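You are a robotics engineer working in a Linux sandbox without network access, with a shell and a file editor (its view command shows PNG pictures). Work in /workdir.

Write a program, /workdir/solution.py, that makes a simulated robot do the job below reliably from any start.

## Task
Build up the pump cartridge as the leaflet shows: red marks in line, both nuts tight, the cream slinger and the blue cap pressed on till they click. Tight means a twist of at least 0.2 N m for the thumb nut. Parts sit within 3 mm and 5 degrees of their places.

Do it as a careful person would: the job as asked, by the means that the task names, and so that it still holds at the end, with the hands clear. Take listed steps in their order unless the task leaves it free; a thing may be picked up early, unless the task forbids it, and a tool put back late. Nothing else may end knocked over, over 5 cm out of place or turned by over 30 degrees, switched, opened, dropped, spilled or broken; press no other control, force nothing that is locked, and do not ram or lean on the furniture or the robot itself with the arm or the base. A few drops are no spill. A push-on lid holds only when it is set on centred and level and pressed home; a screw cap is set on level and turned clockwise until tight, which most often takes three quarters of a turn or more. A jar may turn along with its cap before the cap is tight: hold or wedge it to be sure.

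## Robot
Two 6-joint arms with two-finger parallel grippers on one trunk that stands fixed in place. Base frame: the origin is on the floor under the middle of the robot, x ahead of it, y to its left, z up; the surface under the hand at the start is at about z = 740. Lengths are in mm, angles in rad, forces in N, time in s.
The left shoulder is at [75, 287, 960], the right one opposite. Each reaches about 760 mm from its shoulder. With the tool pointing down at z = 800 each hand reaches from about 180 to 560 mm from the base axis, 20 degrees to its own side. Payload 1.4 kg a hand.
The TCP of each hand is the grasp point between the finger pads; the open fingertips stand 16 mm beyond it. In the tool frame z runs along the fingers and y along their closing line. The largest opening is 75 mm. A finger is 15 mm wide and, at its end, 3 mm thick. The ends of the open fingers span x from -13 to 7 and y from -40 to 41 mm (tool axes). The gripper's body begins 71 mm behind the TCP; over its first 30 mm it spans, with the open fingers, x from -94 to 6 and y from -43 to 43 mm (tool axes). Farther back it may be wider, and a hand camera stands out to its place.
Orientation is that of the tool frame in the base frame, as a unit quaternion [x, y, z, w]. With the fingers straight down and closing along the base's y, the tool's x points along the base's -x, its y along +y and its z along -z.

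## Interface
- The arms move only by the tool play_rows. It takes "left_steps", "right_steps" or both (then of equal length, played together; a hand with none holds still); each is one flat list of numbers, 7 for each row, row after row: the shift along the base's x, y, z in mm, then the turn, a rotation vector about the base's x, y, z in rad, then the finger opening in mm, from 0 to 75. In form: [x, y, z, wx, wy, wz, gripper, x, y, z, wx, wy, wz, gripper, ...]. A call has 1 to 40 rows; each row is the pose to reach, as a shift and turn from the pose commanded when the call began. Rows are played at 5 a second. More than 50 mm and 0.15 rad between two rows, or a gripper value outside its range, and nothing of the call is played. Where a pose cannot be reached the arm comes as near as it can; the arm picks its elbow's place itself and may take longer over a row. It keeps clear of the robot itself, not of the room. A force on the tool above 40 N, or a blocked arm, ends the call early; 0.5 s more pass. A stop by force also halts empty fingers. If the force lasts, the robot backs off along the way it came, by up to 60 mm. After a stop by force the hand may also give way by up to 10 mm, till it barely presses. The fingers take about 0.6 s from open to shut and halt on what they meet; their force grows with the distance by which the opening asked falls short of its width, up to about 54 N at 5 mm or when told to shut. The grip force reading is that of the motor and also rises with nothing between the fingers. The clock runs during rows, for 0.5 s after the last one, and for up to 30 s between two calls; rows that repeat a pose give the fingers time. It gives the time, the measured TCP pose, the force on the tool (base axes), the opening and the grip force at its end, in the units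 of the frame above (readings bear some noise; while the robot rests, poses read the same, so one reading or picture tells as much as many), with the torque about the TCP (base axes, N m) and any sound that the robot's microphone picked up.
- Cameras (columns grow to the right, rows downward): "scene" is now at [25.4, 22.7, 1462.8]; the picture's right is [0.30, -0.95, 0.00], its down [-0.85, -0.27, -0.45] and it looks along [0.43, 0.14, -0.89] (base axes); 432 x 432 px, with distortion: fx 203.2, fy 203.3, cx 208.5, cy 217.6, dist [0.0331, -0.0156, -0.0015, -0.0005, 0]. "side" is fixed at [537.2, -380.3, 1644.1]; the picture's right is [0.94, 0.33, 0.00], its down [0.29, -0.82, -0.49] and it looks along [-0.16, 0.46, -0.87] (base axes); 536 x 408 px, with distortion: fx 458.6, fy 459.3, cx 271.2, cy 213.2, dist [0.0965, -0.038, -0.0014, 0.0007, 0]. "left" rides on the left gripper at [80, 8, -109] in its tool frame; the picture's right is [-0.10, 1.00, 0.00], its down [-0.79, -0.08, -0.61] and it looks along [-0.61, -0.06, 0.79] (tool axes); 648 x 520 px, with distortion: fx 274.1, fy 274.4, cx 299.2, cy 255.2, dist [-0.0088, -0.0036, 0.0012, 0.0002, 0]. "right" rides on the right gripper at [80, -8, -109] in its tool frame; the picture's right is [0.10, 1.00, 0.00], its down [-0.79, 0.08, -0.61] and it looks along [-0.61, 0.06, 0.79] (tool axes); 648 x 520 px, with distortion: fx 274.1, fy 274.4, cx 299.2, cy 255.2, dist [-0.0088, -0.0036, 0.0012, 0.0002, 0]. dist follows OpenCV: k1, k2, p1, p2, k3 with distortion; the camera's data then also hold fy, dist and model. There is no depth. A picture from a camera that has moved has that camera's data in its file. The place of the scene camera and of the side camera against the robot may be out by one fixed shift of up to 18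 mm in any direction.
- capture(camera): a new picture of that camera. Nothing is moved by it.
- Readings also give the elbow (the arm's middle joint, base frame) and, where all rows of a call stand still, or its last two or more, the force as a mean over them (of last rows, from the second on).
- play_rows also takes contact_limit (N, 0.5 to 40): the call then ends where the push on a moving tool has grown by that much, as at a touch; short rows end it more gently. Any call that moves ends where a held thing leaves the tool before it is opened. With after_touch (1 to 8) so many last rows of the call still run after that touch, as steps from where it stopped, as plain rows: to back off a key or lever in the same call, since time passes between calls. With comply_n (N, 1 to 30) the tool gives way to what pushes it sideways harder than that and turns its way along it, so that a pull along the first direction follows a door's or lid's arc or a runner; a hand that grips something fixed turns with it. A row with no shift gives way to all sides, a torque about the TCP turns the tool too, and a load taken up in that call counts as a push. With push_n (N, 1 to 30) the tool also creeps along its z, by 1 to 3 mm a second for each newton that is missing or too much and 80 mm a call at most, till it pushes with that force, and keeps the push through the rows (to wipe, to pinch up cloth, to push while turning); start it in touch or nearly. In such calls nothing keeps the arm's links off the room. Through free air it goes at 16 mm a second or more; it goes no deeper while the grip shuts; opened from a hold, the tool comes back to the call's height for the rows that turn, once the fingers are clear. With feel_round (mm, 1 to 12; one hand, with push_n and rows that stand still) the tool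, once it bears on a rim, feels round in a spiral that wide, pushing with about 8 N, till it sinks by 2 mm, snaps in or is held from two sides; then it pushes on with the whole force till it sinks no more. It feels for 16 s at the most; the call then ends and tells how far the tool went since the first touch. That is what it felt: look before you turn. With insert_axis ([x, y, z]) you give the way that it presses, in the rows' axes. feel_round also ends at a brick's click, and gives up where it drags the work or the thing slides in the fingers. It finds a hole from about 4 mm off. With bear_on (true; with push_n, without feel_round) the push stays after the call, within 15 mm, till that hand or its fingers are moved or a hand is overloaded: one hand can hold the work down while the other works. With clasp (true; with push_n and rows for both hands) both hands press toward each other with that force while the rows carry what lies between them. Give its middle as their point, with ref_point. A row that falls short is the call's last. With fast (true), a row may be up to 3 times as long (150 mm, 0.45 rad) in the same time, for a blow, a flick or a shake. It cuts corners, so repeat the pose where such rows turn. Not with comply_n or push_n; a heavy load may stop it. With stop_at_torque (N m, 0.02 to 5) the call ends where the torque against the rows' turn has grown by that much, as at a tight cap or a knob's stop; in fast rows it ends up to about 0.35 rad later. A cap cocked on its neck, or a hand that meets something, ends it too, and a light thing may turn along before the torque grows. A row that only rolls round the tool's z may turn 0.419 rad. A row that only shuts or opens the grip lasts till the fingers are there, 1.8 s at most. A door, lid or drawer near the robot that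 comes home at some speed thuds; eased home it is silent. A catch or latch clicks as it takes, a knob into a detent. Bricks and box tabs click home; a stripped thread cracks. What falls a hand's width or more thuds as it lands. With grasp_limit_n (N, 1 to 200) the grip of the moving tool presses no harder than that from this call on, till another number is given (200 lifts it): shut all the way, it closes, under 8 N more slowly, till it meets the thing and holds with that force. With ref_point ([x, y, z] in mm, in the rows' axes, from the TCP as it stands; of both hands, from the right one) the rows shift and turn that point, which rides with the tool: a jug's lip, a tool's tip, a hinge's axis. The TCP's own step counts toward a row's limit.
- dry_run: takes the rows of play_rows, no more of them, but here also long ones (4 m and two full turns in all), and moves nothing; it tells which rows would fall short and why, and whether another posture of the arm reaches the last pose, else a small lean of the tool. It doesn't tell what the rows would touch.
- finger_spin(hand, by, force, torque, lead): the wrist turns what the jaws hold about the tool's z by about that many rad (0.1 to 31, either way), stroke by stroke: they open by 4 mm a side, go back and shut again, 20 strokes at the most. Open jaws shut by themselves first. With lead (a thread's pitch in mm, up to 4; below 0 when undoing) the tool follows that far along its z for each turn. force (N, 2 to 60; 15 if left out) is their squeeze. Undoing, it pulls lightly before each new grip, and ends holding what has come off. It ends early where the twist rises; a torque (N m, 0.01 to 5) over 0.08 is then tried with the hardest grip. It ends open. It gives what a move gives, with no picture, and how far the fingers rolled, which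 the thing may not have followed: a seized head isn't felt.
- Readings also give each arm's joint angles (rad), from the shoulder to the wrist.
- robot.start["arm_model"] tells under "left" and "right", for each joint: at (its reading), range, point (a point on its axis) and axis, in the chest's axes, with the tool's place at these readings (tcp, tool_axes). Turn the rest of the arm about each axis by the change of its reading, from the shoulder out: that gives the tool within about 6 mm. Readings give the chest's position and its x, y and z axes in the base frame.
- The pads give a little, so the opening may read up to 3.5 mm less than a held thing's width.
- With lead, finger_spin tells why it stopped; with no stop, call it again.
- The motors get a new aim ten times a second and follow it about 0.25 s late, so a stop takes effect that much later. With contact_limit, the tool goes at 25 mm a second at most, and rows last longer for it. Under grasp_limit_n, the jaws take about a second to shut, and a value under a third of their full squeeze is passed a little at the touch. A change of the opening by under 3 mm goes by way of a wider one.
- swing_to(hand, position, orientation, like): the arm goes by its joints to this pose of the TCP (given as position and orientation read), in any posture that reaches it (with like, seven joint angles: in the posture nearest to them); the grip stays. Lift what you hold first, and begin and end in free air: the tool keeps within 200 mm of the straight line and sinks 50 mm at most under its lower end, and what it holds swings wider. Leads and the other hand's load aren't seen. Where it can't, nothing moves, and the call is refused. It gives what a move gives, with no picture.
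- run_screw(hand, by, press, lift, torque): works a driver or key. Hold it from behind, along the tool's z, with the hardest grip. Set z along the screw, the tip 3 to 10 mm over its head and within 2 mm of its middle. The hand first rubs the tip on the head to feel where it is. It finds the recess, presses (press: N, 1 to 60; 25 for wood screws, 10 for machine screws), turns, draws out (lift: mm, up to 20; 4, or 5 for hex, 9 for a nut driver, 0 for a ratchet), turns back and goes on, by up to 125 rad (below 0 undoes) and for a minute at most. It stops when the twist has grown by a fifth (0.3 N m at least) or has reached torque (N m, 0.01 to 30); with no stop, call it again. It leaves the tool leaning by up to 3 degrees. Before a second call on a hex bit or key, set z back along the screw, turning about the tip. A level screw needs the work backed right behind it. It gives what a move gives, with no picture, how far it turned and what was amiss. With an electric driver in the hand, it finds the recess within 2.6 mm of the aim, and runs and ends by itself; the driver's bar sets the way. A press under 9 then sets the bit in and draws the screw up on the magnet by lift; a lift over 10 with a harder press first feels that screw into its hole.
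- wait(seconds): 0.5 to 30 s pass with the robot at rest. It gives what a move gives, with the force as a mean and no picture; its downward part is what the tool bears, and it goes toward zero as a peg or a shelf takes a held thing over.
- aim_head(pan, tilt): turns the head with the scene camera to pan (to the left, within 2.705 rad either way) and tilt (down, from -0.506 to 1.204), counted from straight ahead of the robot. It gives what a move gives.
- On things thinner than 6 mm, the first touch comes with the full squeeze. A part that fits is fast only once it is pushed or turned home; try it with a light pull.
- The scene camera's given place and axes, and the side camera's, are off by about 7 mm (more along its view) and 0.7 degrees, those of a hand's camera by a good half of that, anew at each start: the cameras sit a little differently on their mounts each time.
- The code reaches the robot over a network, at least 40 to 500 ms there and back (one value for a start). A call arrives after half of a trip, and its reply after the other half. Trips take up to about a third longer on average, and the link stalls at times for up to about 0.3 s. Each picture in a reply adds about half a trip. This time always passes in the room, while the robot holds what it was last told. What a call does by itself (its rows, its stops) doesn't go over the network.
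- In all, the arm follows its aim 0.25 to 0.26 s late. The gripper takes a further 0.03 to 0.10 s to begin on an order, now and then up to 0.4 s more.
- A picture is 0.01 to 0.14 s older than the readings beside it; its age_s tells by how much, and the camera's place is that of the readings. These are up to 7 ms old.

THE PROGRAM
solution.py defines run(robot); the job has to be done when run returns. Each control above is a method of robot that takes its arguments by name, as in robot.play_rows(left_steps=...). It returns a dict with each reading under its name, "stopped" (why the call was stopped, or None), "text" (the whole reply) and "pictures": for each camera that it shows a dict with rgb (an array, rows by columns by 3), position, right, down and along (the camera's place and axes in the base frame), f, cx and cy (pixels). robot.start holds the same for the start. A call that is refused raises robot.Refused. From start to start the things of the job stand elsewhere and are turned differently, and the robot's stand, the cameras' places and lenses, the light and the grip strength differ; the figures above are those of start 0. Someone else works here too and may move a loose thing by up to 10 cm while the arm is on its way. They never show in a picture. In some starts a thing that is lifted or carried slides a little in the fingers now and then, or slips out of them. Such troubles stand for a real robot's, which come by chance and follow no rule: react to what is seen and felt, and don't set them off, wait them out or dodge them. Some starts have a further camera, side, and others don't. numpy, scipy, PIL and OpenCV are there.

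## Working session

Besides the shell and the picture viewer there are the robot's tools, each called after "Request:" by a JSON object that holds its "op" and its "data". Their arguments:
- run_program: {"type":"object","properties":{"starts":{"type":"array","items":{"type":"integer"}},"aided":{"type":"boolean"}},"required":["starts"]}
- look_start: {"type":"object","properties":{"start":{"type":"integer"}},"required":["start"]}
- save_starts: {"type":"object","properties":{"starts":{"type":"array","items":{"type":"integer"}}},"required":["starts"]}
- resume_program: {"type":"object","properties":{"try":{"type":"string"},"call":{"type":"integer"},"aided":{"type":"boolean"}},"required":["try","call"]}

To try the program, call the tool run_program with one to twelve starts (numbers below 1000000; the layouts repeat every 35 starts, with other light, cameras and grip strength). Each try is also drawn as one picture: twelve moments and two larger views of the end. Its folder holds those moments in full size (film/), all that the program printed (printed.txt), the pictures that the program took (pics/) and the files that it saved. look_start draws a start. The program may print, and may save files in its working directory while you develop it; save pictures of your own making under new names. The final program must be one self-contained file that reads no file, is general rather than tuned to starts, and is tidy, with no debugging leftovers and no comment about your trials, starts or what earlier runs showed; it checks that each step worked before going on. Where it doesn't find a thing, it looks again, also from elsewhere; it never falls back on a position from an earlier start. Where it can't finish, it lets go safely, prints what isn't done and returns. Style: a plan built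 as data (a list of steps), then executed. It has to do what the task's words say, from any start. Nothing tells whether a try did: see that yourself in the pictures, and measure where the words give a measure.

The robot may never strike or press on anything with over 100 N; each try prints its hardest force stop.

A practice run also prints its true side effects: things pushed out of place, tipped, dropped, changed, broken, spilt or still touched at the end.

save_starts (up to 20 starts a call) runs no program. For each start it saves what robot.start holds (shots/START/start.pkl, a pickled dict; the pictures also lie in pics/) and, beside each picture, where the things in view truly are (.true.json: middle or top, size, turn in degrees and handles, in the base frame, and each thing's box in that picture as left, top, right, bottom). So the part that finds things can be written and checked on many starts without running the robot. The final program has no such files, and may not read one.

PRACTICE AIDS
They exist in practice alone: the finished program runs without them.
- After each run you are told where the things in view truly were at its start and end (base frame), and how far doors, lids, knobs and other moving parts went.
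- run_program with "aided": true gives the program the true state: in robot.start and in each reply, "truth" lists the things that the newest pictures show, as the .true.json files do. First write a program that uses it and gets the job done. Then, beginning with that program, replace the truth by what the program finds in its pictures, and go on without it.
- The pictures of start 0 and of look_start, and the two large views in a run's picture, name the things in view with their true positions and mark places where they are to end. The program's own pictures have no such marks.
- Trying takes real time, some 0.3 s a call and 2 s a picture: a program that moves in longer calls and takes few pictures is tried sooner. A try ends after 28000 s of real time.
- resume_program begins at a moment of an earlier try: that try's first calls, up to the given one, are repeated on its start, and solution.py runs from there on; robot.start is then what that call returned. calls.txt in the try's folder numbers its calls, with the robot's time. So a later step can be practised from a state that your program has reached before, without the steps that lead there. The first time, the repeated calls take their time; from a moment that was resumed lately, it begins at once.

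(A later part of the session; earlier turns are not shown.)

View /workdir/v/a.png

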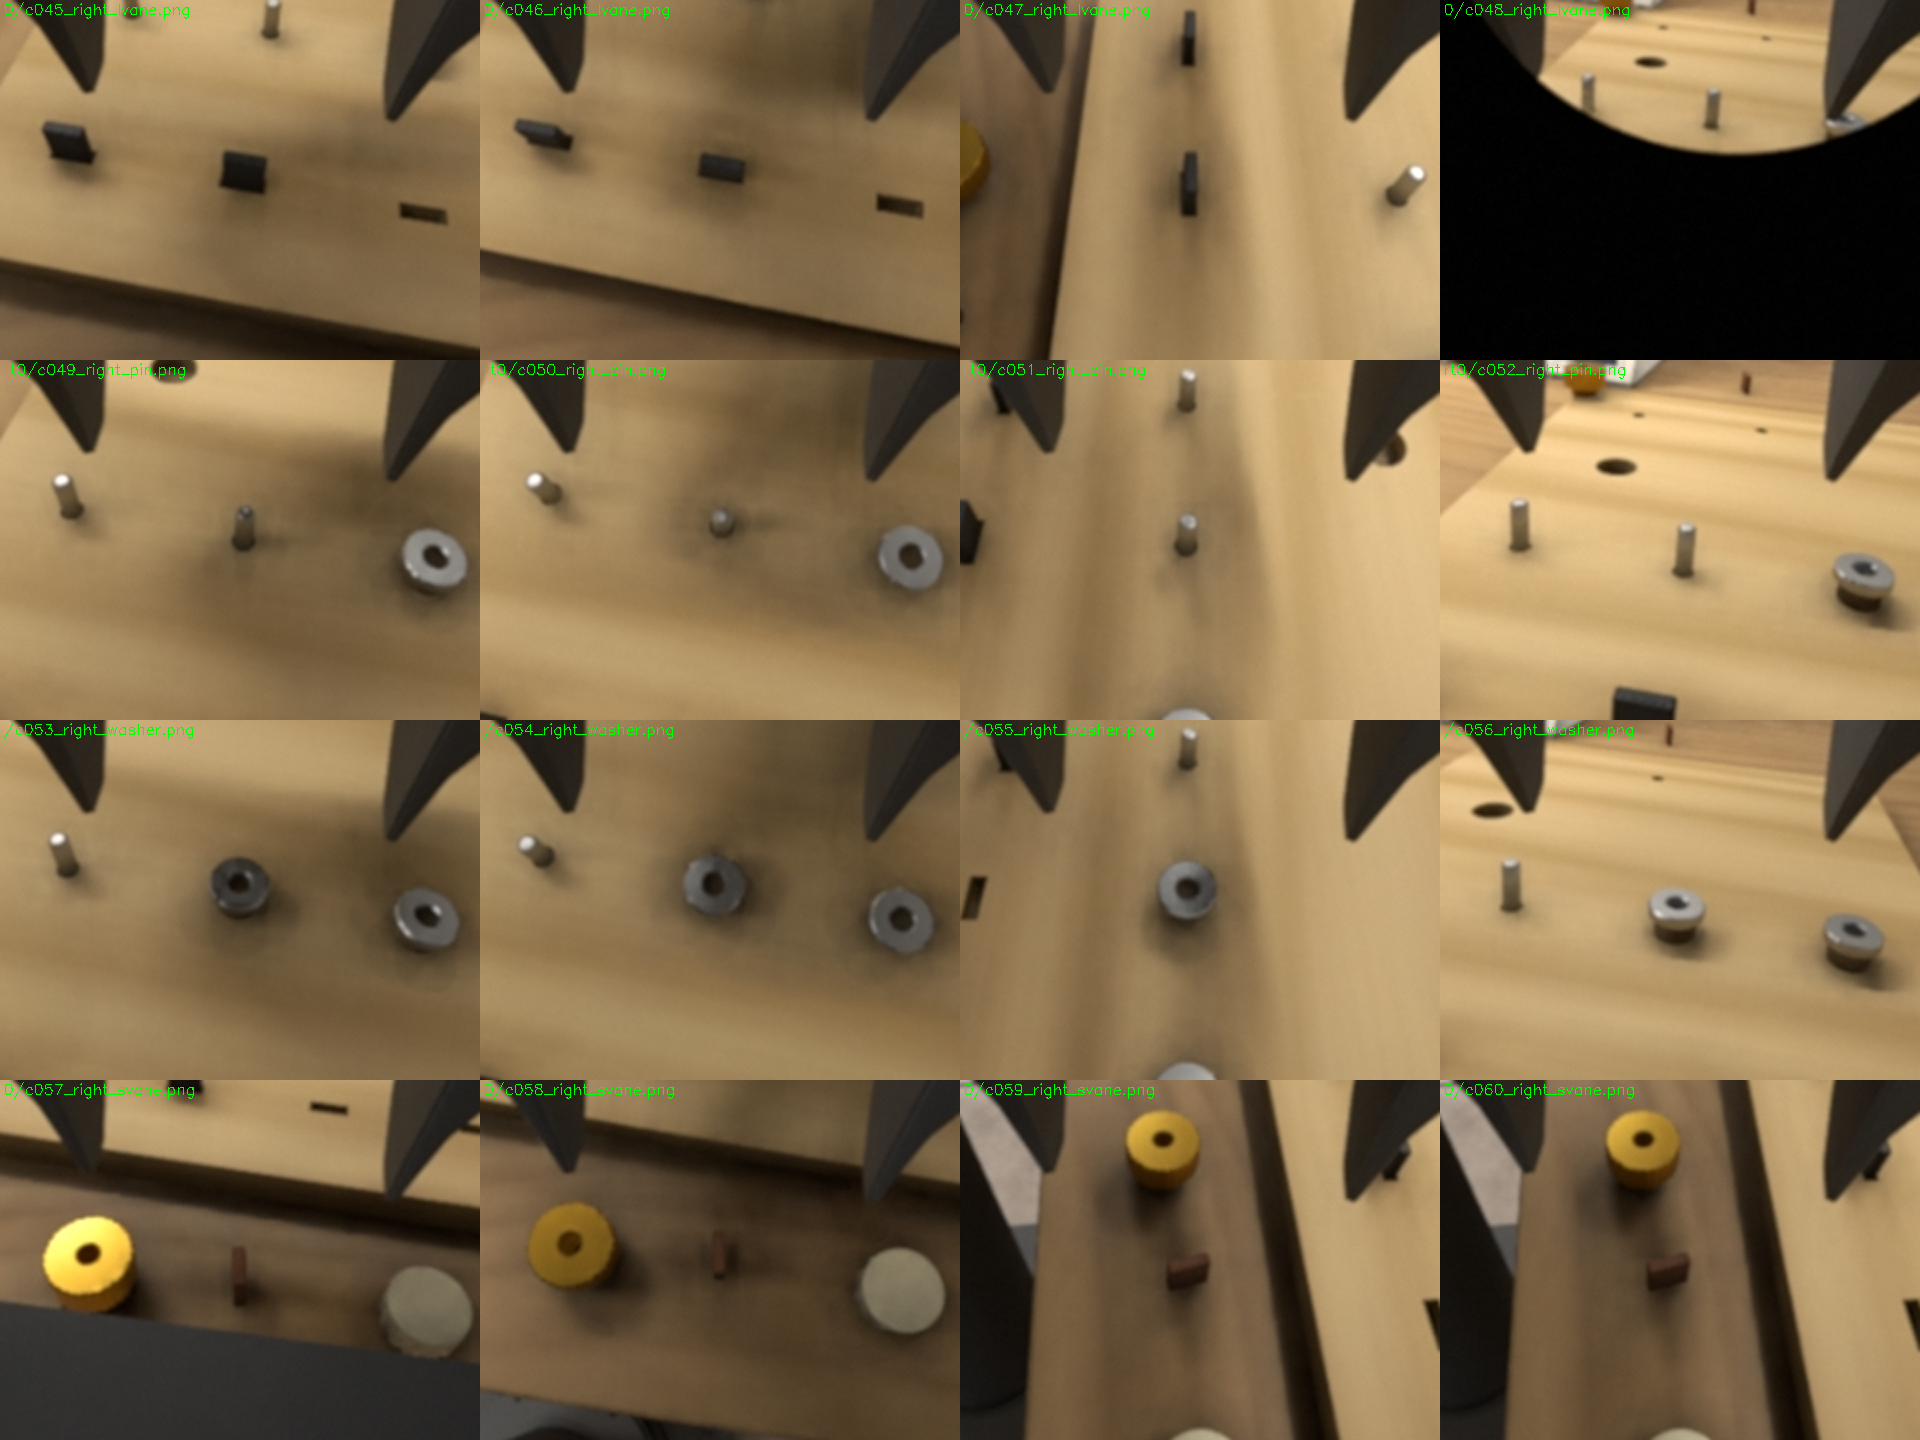

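```bash
cd /workdir; cat > dev/lib1.py <<'E'
"""Exploration helpers (development only)."""
import numpy as np, pickle, cv2, time
from scipy.spatial.transform import Rotation as Rot
from scipy.optimize import least_squares
np.set_printoptions(suppress=True,linewidth=200,precision=4)
J=[0,1,3,4,5,6]
def rv(v): return cv2.Rodrigues(np.asarray(v,float))[0]
def vr(R): return Rot.from_matrix(R).as_rotvec()
def T_(R,p):
    T=np.eye(4);T[:3,:3]=R;T[:3,3]=p;return T
def Rz(a): return rv([0,0,a])
def Ry(a): return rv([0,a,0])
def Rx(a): return rv([a,0,0])
DOWN=np.diag([-1.,1,-1])
def tool(yaw=0,pitch=0,roll=0): return Rz(np.radians(yaw))@Ry(-np.radians(pitch))@Rx(np.radians(roll))@DOWN
RNG=np.array([[-2.58309, 3.01942], [-1.53589, 2.05949], [0.03491, 3.05433], [-1.53589, 1.53589], [0.03491, 3.10669], [-2.05949, 2.05949]])
class Kin:
    def __init__(k,h):
        s=k.s=1 if h=='left' else -1
        k.pt=np.array([[60,s*300,919.1],[80,s*300,960],[80,s*300,1224],[20,s*300,1469],[20,s*300,1543],[20,s*300,1543.]])
        k.ax=np.array([[0,0,-s],[0,1,0],[0,1,0],[0,1,0],[-s,0,0],[0,1,0.]])
        k.T0=T_(np.array([[1,0,0],[0,0,s],[0,-s,0.]]).T,[64,s*133.7,1543])
    def fk(s,q,jac=False,frames=False):
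        T=np.eye(4);A=[];P=[];F=[]
        for i in range(6):
            A.append(T[:3,:3]@s.ax[i]);P.append(T[:3,:3]@s.pt[i]+T[:3,3])
            R=rv(s.ax[i]*q[i]); T=T@T_(R,s.pt[i]-R@s.pt[i]);F.append(T)
        T=T@s.T0;A=np.array(A);P=np.array(P)
        if frames: return T,A,P,F
        if jac: return T,np.vstack([np.cross(A,T[:3,3]-P).T,A.T])
        return T
    def ik(k,T,margin=.04):
        s=k.s;x,z=T[:3,0],T[:3,2]
        W=T[:3,3]-166.3*z-44*x-[60,s*300,960]
        az=np.arctan2(W[1],W[0]);r=np.array([np.cos(az),np.sin(az),0]);n=np.array([-r[1],r[0],0])
        q4=np.arccos(np.clip(-s*z@n,-1,1));phi=np.arctan2(z@r,z[2])%(2*np.pi)
        u=W@r-20-74*np.sin(phi);v=W[2]-74*np.cos(phi);L=np.hypot(60,245)
        c=(u*u+v*v-264**2-L*L)/(2*264*L)
        if c>.995: return None
        e=np.arccos(c);q1=np.arctan2(u,v)-np.arctan2(L*np.sin(e),264+L*c);q2=e+np.arctan2(60,245)
        x0=r*np.cos(phi)-np.array([0,0,1])*np.sin(phi)
        q5=np.arctan2(np.cross(x0,x)@(-s*z),x0@x)
        q=np.array([-s*az,q1,q2,phi-q1-q2,q4,q5])
        return q if np.all(q>RNG[:,0]+margin) and np.all(q<RNG[:,1]-margin) else None
    def qmeas(k,r,h):
        q=np.array(r[h+'_joint angles'])[J];F,Jm=k.fk(q,True)
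        R=Rot.from_quat(r[h+'_orientation']).as_matrix()
        w=np.r_[[1/.08]*3,[1/.0008]*3]
        e=np.r_[r[h+'_position']-F[:3,3],vr(R@F[:3,:3].T)]
        return q+np.linalg.lstsq(np.vstack([Jm*w[:,None],np.eye(6)/.0005]),np.r_[e*w,np.zeros(6)],rcond=None)[0]
K={h:Kin(h) for h in('left','right')}
CAM={'left':np.array([80,8,-109.]),'right':np.array([80,-8,-109.])}
def extra(r): return [l for l in r['text'].split('\n') if not l.startswith(('left_','right_','time','chest','head'))and 'allow' not in l]
class Bot:
    def __init__(s,robot):
        s.r=robot; s.last=robot.start; s.k=K
        s.qc={h:s.q(h) for h in K}; s.g={h:75 for h in s.k}; s.log=[('start',None,{k:v for k,v in robot.start.items() if k!='pictures'})]; s.n=0
    def cmd(s,h): return K[h].fk(s.qc[h])
    def pose(s,h): return K[h].fk(s.q(h))
    def q(s,h): return K[h].qmeas(s.last,h)
    def call(s,name,**kw):
        r=getattr(s.r,name)(**kw)
        if 'left_position' in r: s.last=r
        s.log.append((name,kw,{k:v for k,v in r.items() if k!='pictures'}))
        if extra(r) or r['stopped']: print(len(s.log),name,r['stopped'],extra(r))
        return r
    def play(s,h,qs,gs=None,**kw):
        for i in range(0,len(qs),40):
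            C=s.cmd(h); rows=[]
            for j,q in enumerate(qs[i:i+40]):
                if gs is not None: s.g[h]=gs[i+j] if np.ndim(gs) else gs
                T=K[h].fk(q);rows+=list(T[:3,3]-C[:3,3])+list(vr(T[:3,:3]@C[:3,:3].T))+[s.g[h]]
            r=s.call('play_rows',**{h+'_steps':[float(v) for v in rows]},**kw); s.qc[h]=np.array(q)
            s.log[-1][2].update(qc=np.array(q),hand=h,qm=s.q(h))
            if r['stopped'] or 'out of reach' in r['text']:
                s.qc[h]=s.q(h); break
        return r
    def jgo(s,h,q,g=None,hold=0,**kw):
        q0=s.qc[h];n=1
        while True:
            qs=[q0+(q-q0)*i/n for i in range(n+1)];Ts=[K[h].fk(x) for x in qs]
            if all(np.linalg.norm(a[:3,3]-b[:3,3])<40 and np.linalg.norm(vr(a[:3,:3]@b[:3,:3].T))<.14 for a,b in zip(Ts,Ts[1:])): break
            n+=1
        return s.play(h,qs[1:]+[q]*hold,g,**kw)
    def line(s,h,T,g=None,step=30,hold=0,**kw):
        C=s.cmd(h); d=T[:3,3]-C[:3,3]; w=vr(T[:3,:3]@C[:3,:3].T)
        n=int(max(1,np.ceil(np.linalg.norm(d)/step),np.ceil(np.linalg.norm(w)/.13)))
        qs=[K[h].ik(T_(rv(w*i/n)@C[:3,:3],C[:3,3]+d*i/n),.01) for i in range(1,n+1)]
        if any(q is None for q in qs): print('line unreachable'); return None
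        return s.play(h,qs+[qs[-1]]*hold,g,**kw)
    def rel(s,h,d,w=(0,0,0),**kw):
        C=s.cmd(h); return s.line(h,T_(rv(w)@C[:3,:3],C[:3,3]+d),**kw)
    def go(s,h,p,R,g=None,**kw):
        q=s.k[h].ik(T_(R,p))
        if q is None: print('unreachable',np.round(p)); return None
        return s.jgo(h,q,g,**kw)
    def snap(s,cam,tag=''):
        r=s.r.capture(camera=cam); p=dict(r['pictures'][cam]); s.n+=1
        name=f'c{s.n:03d}_{cam}_{tag}.png'; cv2.imwrite(name,p['rgb'][...,::-1])
        m={k:v for k,v in p.items() if k!='rgb'}; m.update(file=name,cam=cam,tag=tag,truth=r.get('truth'),state={k:v for k,v in s.last.items() if k not in('pictures','text','truth','arm_model')})
        s.log.append(('snap',None,m)); s.truth=r.get('truth'); return p
    def view(s,h,target,dist,yaw=0,pitch=0,tag='',off=10,roll=0,g=None):
        R=tool(yaw,pitch,roll); a=np.radians(37.6-off)
        v=np.array([-np.sin(a),-np.sign(CAM[h][1])*.1*np.sin(a),np.cos(a)])
        p=np.array(target)-R@(CAM[h]+v*dist)
        if s.go(h,p,R,g,hold=1) is not None: return s.snap(h,tag)
    def save(s): pickle.dump(s.log,open('log.pkl','wb'))
E
python3 - <<'E'
import sys;sys.path.insert(0,'/workdir/dev')
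from lib1 import *
st=pickle.load(open('/workdir/shots/0/start.pkl','rb'))
for h in K:
    q=K[h].qmeas(st,h);print(q,st['arm_model'][h]['at'],K[h].fk(q)[:3,3],K[h].ik(K[h].fk(q+.1),-1)-q)
E
cat > solution.py <<'E'
import sys; sys.path.insert(0,'/workdir/dev')
from lib1 import *
def run(robot):
    b=Bot(robot)
    try:
        h='left'
        b.go('right',[280,-330,1000],tool(0))
        b.go(h,[290,40,900],tool(-30,0),hold=2)
        q0=b.qc[h].copy()
        # all joints together: staircase forward and back
        seq=list(np.arange(1,13)*.003)+list(.036-np.arange(1,25)*.003)+list(-.036+np.arange(1,13)*.003)+list(np.arange(1,21)*.0005)
        for d in seq: b.play(h,[q0+d*np.array([1,1,-1,1,1,1])])
        for i in range(3): b.play(h,[b.qc[h]]*10)
        # decaying dither
        rng=np.random.default_rng(0)
        for i in range(6):
            q=q0+rng.normal(size=6)*.02
            b.play(h,[q]*2)
            b.play(h,[q+np.array([1,1,-1,1,1,1])*.03*(1-k/20)*(1 if k%4<2 else -1) for k in range(21)])
        for i in range(10):
            q=q0+rng.normal(size=6)*.05; b.jgo(h,q); b.play(h,[q]*2)
    finally: b.save()
E
```

```text
[0.7193 0.1947 1.5131 1.4326 1.5639 0.7159] [0.7196, 0.19426, 0.0, 1.51303, 1.43239, 1.56451, 0.71558] [ 257.6712   86.9464 1004.8488] [0.1 0.1 0.1 0.1 0.1 0.1]
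[0.5218 0.2426 1.4841 1.4275 1.5688 0.518 ] [0.52168, 0.24243, 0.0, 1.4851, 1.42716, 1.56818, 0.51889] [ 303.4393 -134.5181  997.7557] [0.1 0.1 0.1 0.1 0.1 0.1]
```

Request:
{"op": "run_program", "data": {"starts": [0,1]}}

```text
start 0: the program ran to its end; ended at 129 s after 105 calls; force stops 0; side effects: none; picture: runs/005_start0/film.png
truly, at the start (base frame, mm): cartridge stand middle [396.0, 71.0, 794.0], turned -15.0 degrees; thick stator ring middle [267.0, 303.0, 766.0], turned -92.0 degrees; middle plate middle [440.0, 534.0, 754.0], turned 21.0 degrees; thin stator ring middle [281.0, 512.0, 760.0], turned -12.0 degrees; end cover middle [402.0, 312.0, 761.0], turned -94.0 degrees; tall rotor middle [585.0, 510.0, 766.0], turned 71.0 degrees; short rotor middle [502.0, 404.0, 777.0], turned 86.0 degrees; long vane middle [298.0, -101.0, 760.0], turned -93.0 degrees; short vane middle [619.0, -187.0, 748.0], turned 14.0 degrees; dowel pin middle [363.0, -105.0, 759.0], turned -93.0 degrees; clamp washer middle [357.0, -215.0, 764.0], turned -93.0 degrees; long vane middle [295.0, -156.0, 760.0], turned -93.0 degrees; short vane middle [224.0, -186.0, 748.0], turned 10.0 degrees; dowel pin middle [360.0, -160.0, 759.0], turned -93.0 degrees; clamp washer middle [354.0, -269.0, 764.0], turned -93.0 degrees; bearing bush middle [262.0, 91.0, 748.0], turned 19.0 degrees
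truly, at the end (base frame, mm): cartridge stand middle [396.0, 71.0, 794.0], turned -15.0 degrees; thick stator ring middle [267.0, 303.0, 766.0], turned -92.0 degrees; middle plate middle [440.0, 534.0, 754.0], turned 21.0 degrees; thin stator ring middle [281.0, 512.0, 760.0], turned -12.0 degrees; end cover middle [402.0, 312.0, 761.0], turned -94.0 degrees; tall rotor middle [585.0, 510.0, 766.0], turned 71.0 degrees; short rotor middle [502.0, 404.0, 777.0], turned 86.0 degrees; long vane middle [298.0, -101.0, 760.0], turned -93.0 degrees; short vane middle [619.0, -187.0, 748.0], turned 14.0 degrees; dowel pin middle [363.0, -105.0, 759.0], turned -93.0 degrees; clamp washer middle [357.0, -215.0, 764.0], turned -93.0 degrees; long vane middle [295.0, -156.0, 760.0], turned -93.0 degrees; short vane middle [224.0, -186.0, 748.0], turned 10.0 degrees; dowel pin middle [360.0, -160.0, 759.0], turned -93.0 degrees; clamp washer middle [354.0, -269.0, 764.0], turned -93.0 degrees; bearing bush middle [262.0, 91.0, 748.0], turned 19.0 degrees

start 1: the program ran to its end; ended at 160 s after 105 calls; force stops 0; side effects: none; picture: runs/005_start1/film.png
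truly, at the start (base frame, mm): cartridge stand middle [566.0, 100.0, 794.0], turned -79.0 degrees; thick stator ring middle [415.0, 207.0, 751.0], turned -163.0 degrees; middle plate middle [506.0, 481.0, 760.0], turned 80.0 degrees; thin stator ring middle [557.0, 375.0, 763.0], turned 14.0 degrees; end cover middle [617.0, 547.0, 758.0], turned -122.0 degrees; tall rotor middle [545.0, 248.0, 766.0], turned 37.0 degrees; short rotor middle [663.0, 397.0, 762.0], turned -85.0 degrees; long vane middle [381.0, -90.0, 760.0], turned -90.0 degrees; short vane middle [598.0, -9.0, 748.0], turned 108.0 degrees; dowel pin middle [446.0, -90.0, 759.0], turned -90.0 degrees; clamp washer middle [446.0, -200.0, 764.0], turned -90.0 degrees; long vane middle [381.0, -145.0, 760.0], turned -90.0 degrees; short vane middle [449.0, 93.0, 748.0], turned 159.0 degrees; dowel pin middle [446.0, -145.0, 759.0], turned -90.0 degrees; clamp washer middle [446.0, -255.0, 764.0], turned -90.0 degrees; bearing bush middle [311.0, -194.0, 748.0], turned -18.0 degrees
truly, at the end (base frame, mm): cartridge stand middle [566.0, 100.0, 794.0], turned -79.0 degrees; thick stator ring middle [415.0, 207.0, 751.0], turned -163.0 degrees; middle plate middle [506.0, 481.0, 760.0], turned 80.0 degrees; thin stator ring middle [557.0, 375.0, 763.0], turned 14.0 degrees; end cover middle [617.0, 547.0, 758.0], turned -122.0 degrees; tall rotor middle [545.0, 248.0, 766.0], turned 37.0 degrees; short rotor middle [663.0, 397.0, 762.0], turned -85.0 degrees; long vane middle [381.0, -90.0, 760.0], turned -90.0 degrees; dowel pin middle [446.0, -90.0, 759.0], turned -90.0 degrees; clamp washer middle [446.0, -200.0, 764.0], turned -90.0 degrees; long vane middle [381.0, -145.0, 760.0], turned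 -90.0 degrees; short vane middle [449.0, 93.0, 748.0], turned 159.0 degrees; dowel pin middle [446.0, -145.0, 759.0], turned -90.0 degrees; clamp washer middle [446.0, -255.0, 764.0], turned -90.0 degrees; bearing bush middle [311.0, -194.0, 748.0], turned -18.0 degrees; exhaust valve middle [462.0, -371.0, 750.0], turned -47.0 degrees
```

```bash
cd /workdir; python3 - <<'E'
import sys;sys.path.insert(0,'/workdir/dev')
from lib1 import *
np.set_printoptions(formatter={'float':lambda x:f'{x:6.1f}'})
for s in (0,1):
  L=pickle.load(open(f'runs/005_start{s}/log.pkl','rb'))
  q0=L[2][2]['qc']
  for i,(n,kw,r) in enumerate(L[2:]):
    T,Jm=K['left'].fk(r['qm'],True);Jm[:3]/=1000
    tau=Jm.T@np.r_[r['left_force'],r['left_wrist_torque']]
    if (s==0 and (i<30 or i>56 or i%3==0)) or (s==1 and (i in(12,36,48,68) or 71<i<90)): print(i,(r['qc']-q0)[[0]]*1000,(r['qc']-r['qm'])*1000,tau*10)
E
```

```text
0 [   0.0] [   2.7   11.2    0.4   -6.8    3.8   -7.7] [   1.1    0.3    2.0    2.2   -0.7    0.4]
1 [   3.0] [   5.1    9.3   -2.4   -1.7    6.8   -5.0] [   1.2   -0.7    0.7    1.2   -0.8    0.5]
2 [   6.0] [   2.0   12.4   -5.7    2.1    3.0   -3.9] [   0.6   -3.9   -2.6    0.4   -0.7    0.8]
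3 [   9.0] [   5.0   15.4   -8.7    5.1    6.0   -0.9] [  -1.5   -1.2   -0.8    0.2    0.6   -0.4]
4 [  12.0] [   4.6    6.8   -9.3    2.5    3.7    4.3] [  -2.4   -2.8   -6.1   -3.7    0.7   -0.3]
5 [  15.0] [   6.2    9.3  -11.9    5.8    6.0    5.4] [  -1.0    0.7    1.4    1.3    0.7   -0.6]
6 [  18.0] [   3.1   10.8  -14.1    8.0    2.2    4.6] [  -3.4    2.1    5.6    3.7    1.7   -0.8]
7 [  21.0] [   5.4   13.5  -16.9   11.3    5.2    6.5] [  -1.1    1.5    8.4    7.1    0.4   -1.0]
8 [  24.0] [   3.2   11.3  -13.5    8.6    1.7    6.5] [   1.9   -0.8    0.9    1.3   -0.9   -0.8]
9 [  27.0] [   3.9   10.1  -10.5    6.5    5.8    7.4] [  -0.6    0.0    3.4    3.2   -0.1   -0.0]
10 [  30.0] [   6.9   13.4  -13.9   10.7    8.8   10.5] [   1.9    0.9    4.0    3.0   -0.7   -0.1]
11 [  33.0] [   4.1   15.2  -15.5   13.4    4.9    9.0] [  -1.3   -1.9   -0.9    0.8    0.5   -0.1]
12 [  36.0] [   3.6    4.0   -5.1    3.0    5.2    1.9] [  -1.5    6.3   15.7   10.4    1.1   -1.5]
13 [  33.0] [   1.1    2.6   -2.1    3.5    3.7   -0.9] [  -1.5   -0.3   -1.9   -1.5    0.4    0.3]
14 [  30.0] [   0.4   -0.5    0.6   -1.0    0.6   -2.4] [  -0.4    0.6    2.8    2.0    0.3   -0.5]
15 [  27.0] [  -0.8   -1.9   -0.3    4.7   -1.5   -4.9] [  -0.2   -4.1   -9.3   -5.9   -0.3    0.8]
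16 [  24.0] [  -3.8   -5.1    2.4    1.3   -4.9   -7.9] [  -1.2   -4.6   -7.9   -4.3    0.1    0.3]
17 [  21.0] [  -5.2   -8.0    5.1   -2.2   -8.3   -9.8] [   2.6   -1.2   -3.8   -2.6   -0.8    0.8]
18 [  18.0] [  -3.5   -6.4    3.5   -2.1   -4.6   -1.7] [  -2.1   -5.1  -16.1  -11.8    0.2    1.4]
19 [  15.0] [  -3.8   -8.2    4.8   -6.1   -7.7   -2.0] [   4.6    4.3   11.1    7.6   -2.0    0.2]
20 [  12.0] [  -3.4   -1.6   -1.2    1.7   -7.4   -3.0] [   2.4   -4.4   -9.1   -5.5   -1.4    0.9]
21 [   9.0] [  -0.5   -5.5    1.5   -1.4   -3.6   -2.1] [  -1.7    1.0   -1.2   -1.8    1.0    0.0]
22 [   6.0] [  -2.1   -8.1    4.5   -6.2   -8.2   -3.9] [   0.1    0.6   -0.5   -1.0   -0.1    0.4]
23 [   3.0] [  -0.8   -4.4    1.3    3.4   -7.2   -4.8] [   1.7   -3.0   -7.5   -4.8   -1.0    1.1]
24 [   0.0] [  -3.0   -5.5    4.7   -1.4  -10.2   -7.6] [   0.6   -3.1   -5.9   -3.6   -0.1    0.1]
25 [  -3.0] [  -4.4   -6.6    3.1   -1.9   -6.2   -7.2] [  -0.2    2.4    4.9    3.0    0.3    0.0]
26 [  -6.0] [  -3.3  -10.1    6.4   -4.7   -8.9   -9.1] [   3.2   -1.1   -1.4   -0.8   -1.4    0.9]
27 [  -9.0] [  -1.0   -8.4    5.5   -3.3   -1.9    1.8] [   1.1   -2.1   -3.3   -1.7   -0.9    0.2]
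28 [ -12.0] [  -2.5  -10.6    4.0   -3.4   -5.4   -0.7] [   1.5    5.4    8.6    4.0   -0.8    0.3]
29 [ -15.0] [  -5.0   -1.3   -1.8    1.1   -4.0   -4.2] [  -0.4    0.8   -4.2   -4.4    0.5    0.2]
30 [ -18.0] [  -4.9   -4.3    0.7   -2.1   -7.1   -4.8] [   0.9   -3.1   -5.3   -2.9   -0.3    0.2]
33 [ -27.0] [  -4.3   -8.8    6.1   -6.1   -6.2   -7.3] [  -0.9    0.4   -1.4   -1.5    0.9    0.1]
36 [ -36.0] [  -5.7   -8.1    3.8   -5.4  -11.4  -11.1] [   1.6   -1.6   -4.4   -2.7   -0.7    0.6]
39 [ -27.0] [  -0.5    0.7   -4.4    0.5   -4.1   -2.1] [  -2.3    4.6   11.1    7.1    1.2   -0.6]
42 [ -18.0] [   3.6    6.6   -3.8    1.1    4.9    4.5] [   1.5   -0.5    0.5    0.9   -0.8   -0.6]
45 [  -9.0] [   6.0   12.9  -12.4    8.7    6.5   10.9] [  -2.0    2.4    2.8    0.8    1.0   -0.4]
48 [   0.0] [   4.2    8.4   -7.6    5.6    4.9    4.1] [  -1.5   -0.0    0.5    0.4    0.6    0.1]
51 [   1.5] [   2.8    9.8   -9.3    7.1    6.2    4.1] [   2.9   -1.2    0.5    1.5   -1.2    0.2]
54 [   3.0] [   4.0   11.2  -10.7    8.5    7.2    4.1] [   1.6   -0.2    2.2    2.2   -1.1   -0.2]
57 [   4.5] [   2.3    5.3   -3.2    1.2    2.4    5.4] [  -1.1    1.1    3.7    2.8    0.1    0.2]
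58 [   5.0] [   2.8    5.8   -3.7    1.7    2.9    5.9] [  -0.3    1.5    3.1    2.2    0.0   -0.5]
59 [   5.5] [   3.2    6.4   -4.0    2.2    3.5    6.3] [  -0.0    1.3    2.8    1.4    0.3   -0.5]
60 [   6.0] [   2.5    5.3   -4.0    3.7    3.6    5.2] [   1.6    6.9    8.7    3.3   -0.8   -0.3]
61 [   6.5] [   3.1    5.7   -3.9    3.0    4.0    5.7] [   1.6    0.5    3.5    2.8   -1.3    0.1]
62 [   7.0] [   3.5    6.1   -4.3    3.6    4.6    6.2] [   0.4    1.4    2.5    1.4   -0.1   -0.0]
63 [   7.5] [   1.9    7.1   -5.4    3.5    5.2    4.6] [  -2.8    0.5    0.4    0.2    1.4   -1.0]
64 [   8.0] [   2.5    7.7   -6.0    3.9    5.6    5.2] [  -2.0    0.9    3.4    2.6    1.0   -0.1]
65 [   8.5] [   3.0    8.1   -6.2    4.6    6.1    5.7] [  -0.3    3.3    3.2    0.7    0.1   -0.2]
66 [   9.0] [   3.5    8.6   -6.7    5.1    6.6    6.2] [  -1.0    2.2    2.8    1.1    0.5   -0.5]
67 [   9.5] [   4.0    9.1   -7.2    5.6    7.1    6.7] [  -1.8    0.2    0.9    0.7    0.8   -0.4]
68 [  10.0] [   4.5    9.6   -7.7    6.1    7.6    7.2] [  -2.5   -0.3    2.1    2.1    0.6    0.1]
69 [  10.0] [   1.8   10.7   -8.1    7.1    8.0    5.6] [   2.7   -5.2  -10.3   -6.1   -1.3   -0.6]
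70 [  10.0] [   3.4    7.6   -2.7   -0.3    8.1    6.1] [  -1.4    0.5    4.6    3.7    0.5   -0.3]
71 [  10.0] [   3.6    7.5   -2.6   -0.2    8.0    6.1] [  -5.0    1.1    4.5    3.5    1.8   -0.6]
72 [   2.5] [  -0.7   -4.4    2.3   -3.4   -1.7    1.6] [  -2.1   -0.1   -2.3   -2.1    1.2    0.1]
73 [   2.5] [  -1.9    0.6   -0.7   -0.4   -0.0   -2.8] [   0.1    5.0   10.6    6.5    0.4   -0.5]
74 [  26.1] [   2.6    8.4   -6.0   -1.1   -0.1   -2.0] [  -2.1   -0.1    0.8    0.9    1.1   -0.1]
75 [  26.1] [  -0.8    2.2    3.6   -4.3   -1.8   -0.4] [   1.9    1.3    3.4    2.4   -0.4    0.3]
76 [ -46.5] [  -1.9   -4.6   -3.1    1.4   -2.2   -3.2] [   1.5    2.1   -2.8   -4.2   -0.5    0.6]
77 [ -46.5] [  -3.5   -1.3    1.6   -2.8   -6.0   -2.1] [   3.4    0.9    0.2   -0.5   -1.7    0.5]
78 [   8.2] [  -3.1   11.6    7.0   -0.8   -4.9   -0.5] [  -0.4   -2.7   -1.2    0.9   -0.3   -0.1]
79 [   8.2] [   0.5   -3.3    3.4   -6.0   -1.5   -2.6] [   0.9    3.2    4.1    1.6   -0.1   -0.2]
80 [  18.1] [   2.2   -7.6    1.8   -8.1    1.3   -3.9] [   0.2   -0.1   -0.9   -1.0   -0.1   -0.3]
81 [  18.1] [  -1.9    0.3    2.9   -0.1    2.0    0.1] [  -1.3   -2.9  -12.3   -9.8    0.4    0.4]
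82 [ -20.2] [  -4.4   -2.1    3.0    1.4    2.6    2.9] [   1.3   -0.7   -3.9   -3.5   -0.6    0.0]
83 [ -20.2] [  -0.7    0.6   -6.9    1.6   -0.6    0.9] [  -1.4    1.9    1.1   -0.7    0.7   -0.3]
84 [ -32.7] [  -1.9   -1.5    8.4    0.5   -5.0    6.4] [   0.1   -3.2   -7.8   -5.0   -0.2    0.2]
85 [ -32.7] [  -2.3   -1.9    8.3   -0.1   -5.7    6.8] [   1.1   -2.5   -3.9   -1.9   -0.6    0.1]
86 [  67.3] [   2.1   10.8   -2.2    0.3    3.0    8.0] [   0.3   -2.0   -1.7   -0.1   -0.5   -0.1]
87 [  67.3] [   1.7    8.9   -0.2   -2.0    4.5    7.9] [   3.7    0.4    4.1    3.6   -1.6   -0.0]
88 [  90.1] [   3.4    6.6    7.2   -8.7   -9.2   -5.3] [  -1.0   -5.5  -12.7   -7.9   -0.1    0.8]
89 [  90.1] [   3.8    5.9    6.9   -8.1   -5.3   -3.1] [  -0.9    2.1    1.8    0.5    0.8   -0.1]
90 [ -64.4] [  -0.9   -6.5   10.0   -5.8   -5.4   -0.6] [  -0.4    6.2   13.5    7.9    1.3   -1.2]
91 [ -64.4] [  -0.8   -6.7   13.0   -9.5   -4.1   -0.5] [  -0.3   -0.6    1.1    1.5    0.1    0.2]
92 [ -21.8] [   3.6   -8.5   15.9  -10.5    6.1    5.5] [  -0.5   -1.9   -9.5   -7.1   -0.1    0.0]
93 [ -21.8] [   3.1   -8.8   15.6  -11.0    6.2    5.3] [   0.3    2.1   -2.3   -3.7    0.1    0.2]
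94 [  79.2] [   5.4    4.8   -2.0   -4.3   -2.8    7.6] [   1.2    1.1    0.6   -0.1    0.1   -0.1]
95 [  79.2] [   3.6    4.6   -2.0   -4.1   -2.8    7.2] [  -2.6   -0.9    1.8    2.3    1.6   -0.4]
96 [  50.2] [  -5.0  -10.8   13.3    0.1   -7.3    5.9] [   3.1   -4.6  -11.2   -7.4   -1.8    0.4]
97 [  50.2] [  -0.9  -11.0   13.1    0.3   -3.3    6.1] [   0.6   -0.4   -5.6   -4.9    0.0    0.1]
98 [   2.5] [  -0.4    9.2   -7.4    5.6    3.8   -3.1] [   2.7    4.2   11.7    8.2   -1.3    0.2]
99 [   2.5] [   0.0    9.4   -7.3    5.5    3.8   -3.5] [  -0.3    2.9    8.9    6.5    0.1   -0.2]
100 [ -63.9] [  -2.1  -17.1   15.9   -5.4   -2.7    3.1] [   3.3    1.6    0.7   -1.0   -0.5   -0.1]
101 [ -63.9] [  -2.5  -12.6   13.9   -5.4   -4.4    1.5] [   1.0   -0.7   -0.6   -0.1   -0.4    0.3]
102 [ -14.4] [   5.6    9.4   -8.9   -1.6    5.0   -5.1] [  -0.8    0.6   -9.2   -8.9    0.7    0.8]
103 [ -14.4] [   2.3    8.8   -8.9    3.1    3.6   -5.5] [   0.9   -0.9   -1.8   -1.0   -0.7   -0.0]
12 [  36.0] [   5.4   13.2  -14.4   11.5    6.8    7.9] [  -1.2    3.0    7.3    4.9    0.1   -0.1]
36 [ -36.0] [  -1.7   -9.4    7.2   -7.8   -1.3   -1.8] [   0.8   -0.2   -3.9   -3.0   -0.5    0.3]
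48 [   0.0] [   6.7    4.4   -4.5    2.2    8.3    7.8] [  -2.4    2.9    3.7    1.4    1.2   -0.5]
68 [  10.0] [   2.6    6.0   -4.6    4.6    6.8    5.8] [  -0.8    1.4    4.1    3.2    0.5   -0.4]
72 [   2.5] [  -2.7   -5.2   10.4   -3.2   -3.7   -1.0] [  -1.1   -1.5   -3.6   -2.5    0.4   -0.1]
73 [   2.5] [  -3.3    1.2   -0.3    2.0    3.1   -1.0] [  -0.0   -2.5   -1.0    1.1    0.2   -0.5]
74 [  26.1] [   2.0    4.5   -1.1   -6.1    1.9   -2.9] [  -3.5   -1.7   -5.4   -4.2    1.6   -0.2]
75 [  26.1] [  -1.7   -3.3    4.2   -4.6   -0.6    1.4] [  -1.0   -0.1   -0.2   -0.2    0.4   -0.4]
76 [ -46.5] [  -3.1   -6.2   -3.5    1.1   -0.1    1.4] [  -0.9   -2.5   -1.7    0.3    0.5    0.0]
77 [ -46.5] [  -1.6   -2.6    3.9   -5.3    5.0    1.8] [   0.8    5.3   10.0    5.8   -0.2   -0.6]
78 [   8.2] [   2.6    9.8    3.2    4.6    3.9    3.4] [   0.3   -3.0   -0.9    1.1   -0.3    0.3]
79 [   8.2] [  -1.4   -2.9    2.6   -4.0   -1.0   -1.1] [  -1.7   -0.3    0.4    0.5    1.2   -0.1]
80 [  18.1] [   0.2   -7.8   -0.3   -8.2    1.0   -5.3] [  -2.3    1.9   -1.4   -2.6    0.6    0.1]
81 [  18.1] [  -1.2   -4.1    4.6   -4.4   -0.9   -1.6] [  -1.1   -2.2   -4.7   -2.8    0.3    0.5]
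82 [ -20.2] [  -4.4   -3.6    5.1    1.9    4.5    0.9] [   3.7   -3.6   -6.1   -3.3   -2.2    0.3]
83 [ -20.2] [  -1.1   -5.3    3.8   -5.0    0.7   -0.6] [   0.0    3.8    1.9   -1.0    0.1    0.3]
84 [ -32.7] [  -3.8   -2.8    6.6    0.5   -5.4   -0.2] [   0.5   -2.2  -16.2  -13.4   -0.5    1.7]
85 [ -32.7] [  -2.2   -3.3    2.7    0.9   -4.8   -1.0] [  -0.1   -0.5   -2.1   -1.4    0.2    0.0]
86 [  67.3] [   0.8    3.1    3.1  -12.2    3.2    1.1] [  -3.8   -3.2    0.2    2.9    1.3   -0.2]
87 [  67.3] [   1.0    3.2    3.5  -11.9    4.9    1.2] [  -1.0    0.3    1.6    1.5    0.1   -0.2]
88 [  90.1] [   0.4    4.4    7.7   -9.7   -7.8   -6.2] [   0.1    4.8    9.7    5.8    0.5   -0.3]
89 [  90.1] [   1.0    4.7    7.3   -9.7   -5.6   -6.2] [   3.0    0.3    2.7    2.5   -1.2    0.5]
```

```bash
cd /workdir; cat > solution.py <<'E'
import sys; sys.path.insert(0,'/workdir/dev')
from lib1 import *
def run(robot):
    b=Bot(robot)
    np.set_printoptions(formatter={'float':lambda x:f'{x:6.1f}'})
    f=open('out.txt','w')
    try:
        h='left'
        b.go('right',[280,-330,1000],tool(0))
        b.go(h,[290,40,880],tool(-30,0),hold=2)
        p0=b.cmd(h)[:3,3].copy()
        def show(t): print(t,b.cmd(h)[:3,3]-p0,np.array(b.last[h+'_position'])-p0,(b.qc[h]-b.q(h))*1000,np.array(b.last[h+'_force']),b.last['time_s'],file=f)
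        for i in range(6): b.call('wait',seconds=1); show('wait')
        for i in range(6): b.play(h,[b.qc[h]]); show('hold1')
        for i in range(6): b.play(h,[b.qc[h]]*8); show('hold8')
        for i in range(16): b.rel(h,[0,0,-1]); show('dz')
        for i in range(12): b.rel(h,[.5,0,0]); show('dx')
        for i in range(6): b.rel(h,[0,0,-2],step=.25); show('dzslow')
        for i in range(8): b.rel(h,[0,1,0],step=.125); show('dyslow')
        for i in range(4): b.rel('right',[0,10,0]); show('other')
        for i in range(4): b.play(h,[b.qc[h]]*3,[20,60][i%2]); show('grip')
    finally: b.save(); f.close()
E
```

```text
(no output)
```

Request:
{"op": "run_program", "data": {"starts": [1], "aided": true}}

```text
start 1: the program ran to its end; ended at 120 s after 70 calls; force stops 0; side effects: none; picture: runs/006_start1/film.png
truly, at the start (base frame, mm): cartridge stand middle [566.0, 100.0, 794.0], turned -79.0 degrees; thick stator ring middle [415.0, 207.0, 751.0], turned -163.0 degrees; middle plate middle [506.0, 481.0, 760.0], turned 80.0 degrees; thin stator ring middle [557.0, 375.0, 763.0], turned 14.0 degrees; end cover middle [617.0, 547.0, 758.0], turned -122.0 degrees; tall rotor middle [545.0, 248.0, 766.0], turned 37.0 degrees; short rotor middle [663.0, 397.0, 762.0], turned -85.0 degrees; long vane middle [381.0, -90.0, 760.0], turned -90.0 degrees; short vane middle [598.0, -9.0, 748.0], turned 108.0 degrees; dowel pin middle [446.0, -90.0, 759.0], turned -90.0 degrees; clamp washer middle [446.0, -200.0, 764.0], turned -90.0 degrees; long vane middle [381.0, -145.0, 760.0], turned -90.0 degrees; short vane middle [449.0, 93.0, 748.0], turned 159.0 degrees; dowel pin middle [446.0, -145.0, 759.0], turned -90.0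 degrees; clamp washer middle [446.0, -255.0, 764.0], turned -90.0 degrees; bearing bush middle [311.0, -194.0, 748.0], turned -18.0 degrees
truly, at the end (base frame, mm): cartridge stand middle [566.0, 100.0, 794.0], turned -79.0 degrees; thick stator ring middle [415.0, 207.0, 751.0], turned -163.0 degrees; middle plate middle [506.0, 481.0, 760.0], turned 80.0 degrees; thin stator ring middle [557.0, 375.0, 763.0], turned 14.0 degrees; end cover middle [617.0, 547.0, 758.0], turned -122.0 degrees; tall rotor middle [545.0, 248.0, 766.0], turned 37.0 degrees; short rotor middle [663.0, 397.0, 762.0], turned -85.0 degrees; long vane middle [381.0, -90.0, 760.0], turned -90.0 degrees; dowel pin middle [446.0, -90.0, 759.0], turned -90.0 degrees; clamp washer middle [446.0, -200.0, 764.0], turned -90.0 degrees; long vane middle [381.0, -145.0, 760.0], turned -90.0 degrees; short vane middle [449.0, 93.0, 748.0], turned 159.0 degrees; dowel pin middle [446.0, -145.0, 759.0], turned -90.0 degrees; clamp washer middle [446.0, -255.0, 764.0], turned -90.0 degrees; bearing bush middle [311.0, -194.0, 748.0], turned -18.0 degrees; exhaust valve middle [462.0, -371.0, 750.0], turned -47.0 degrees
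```

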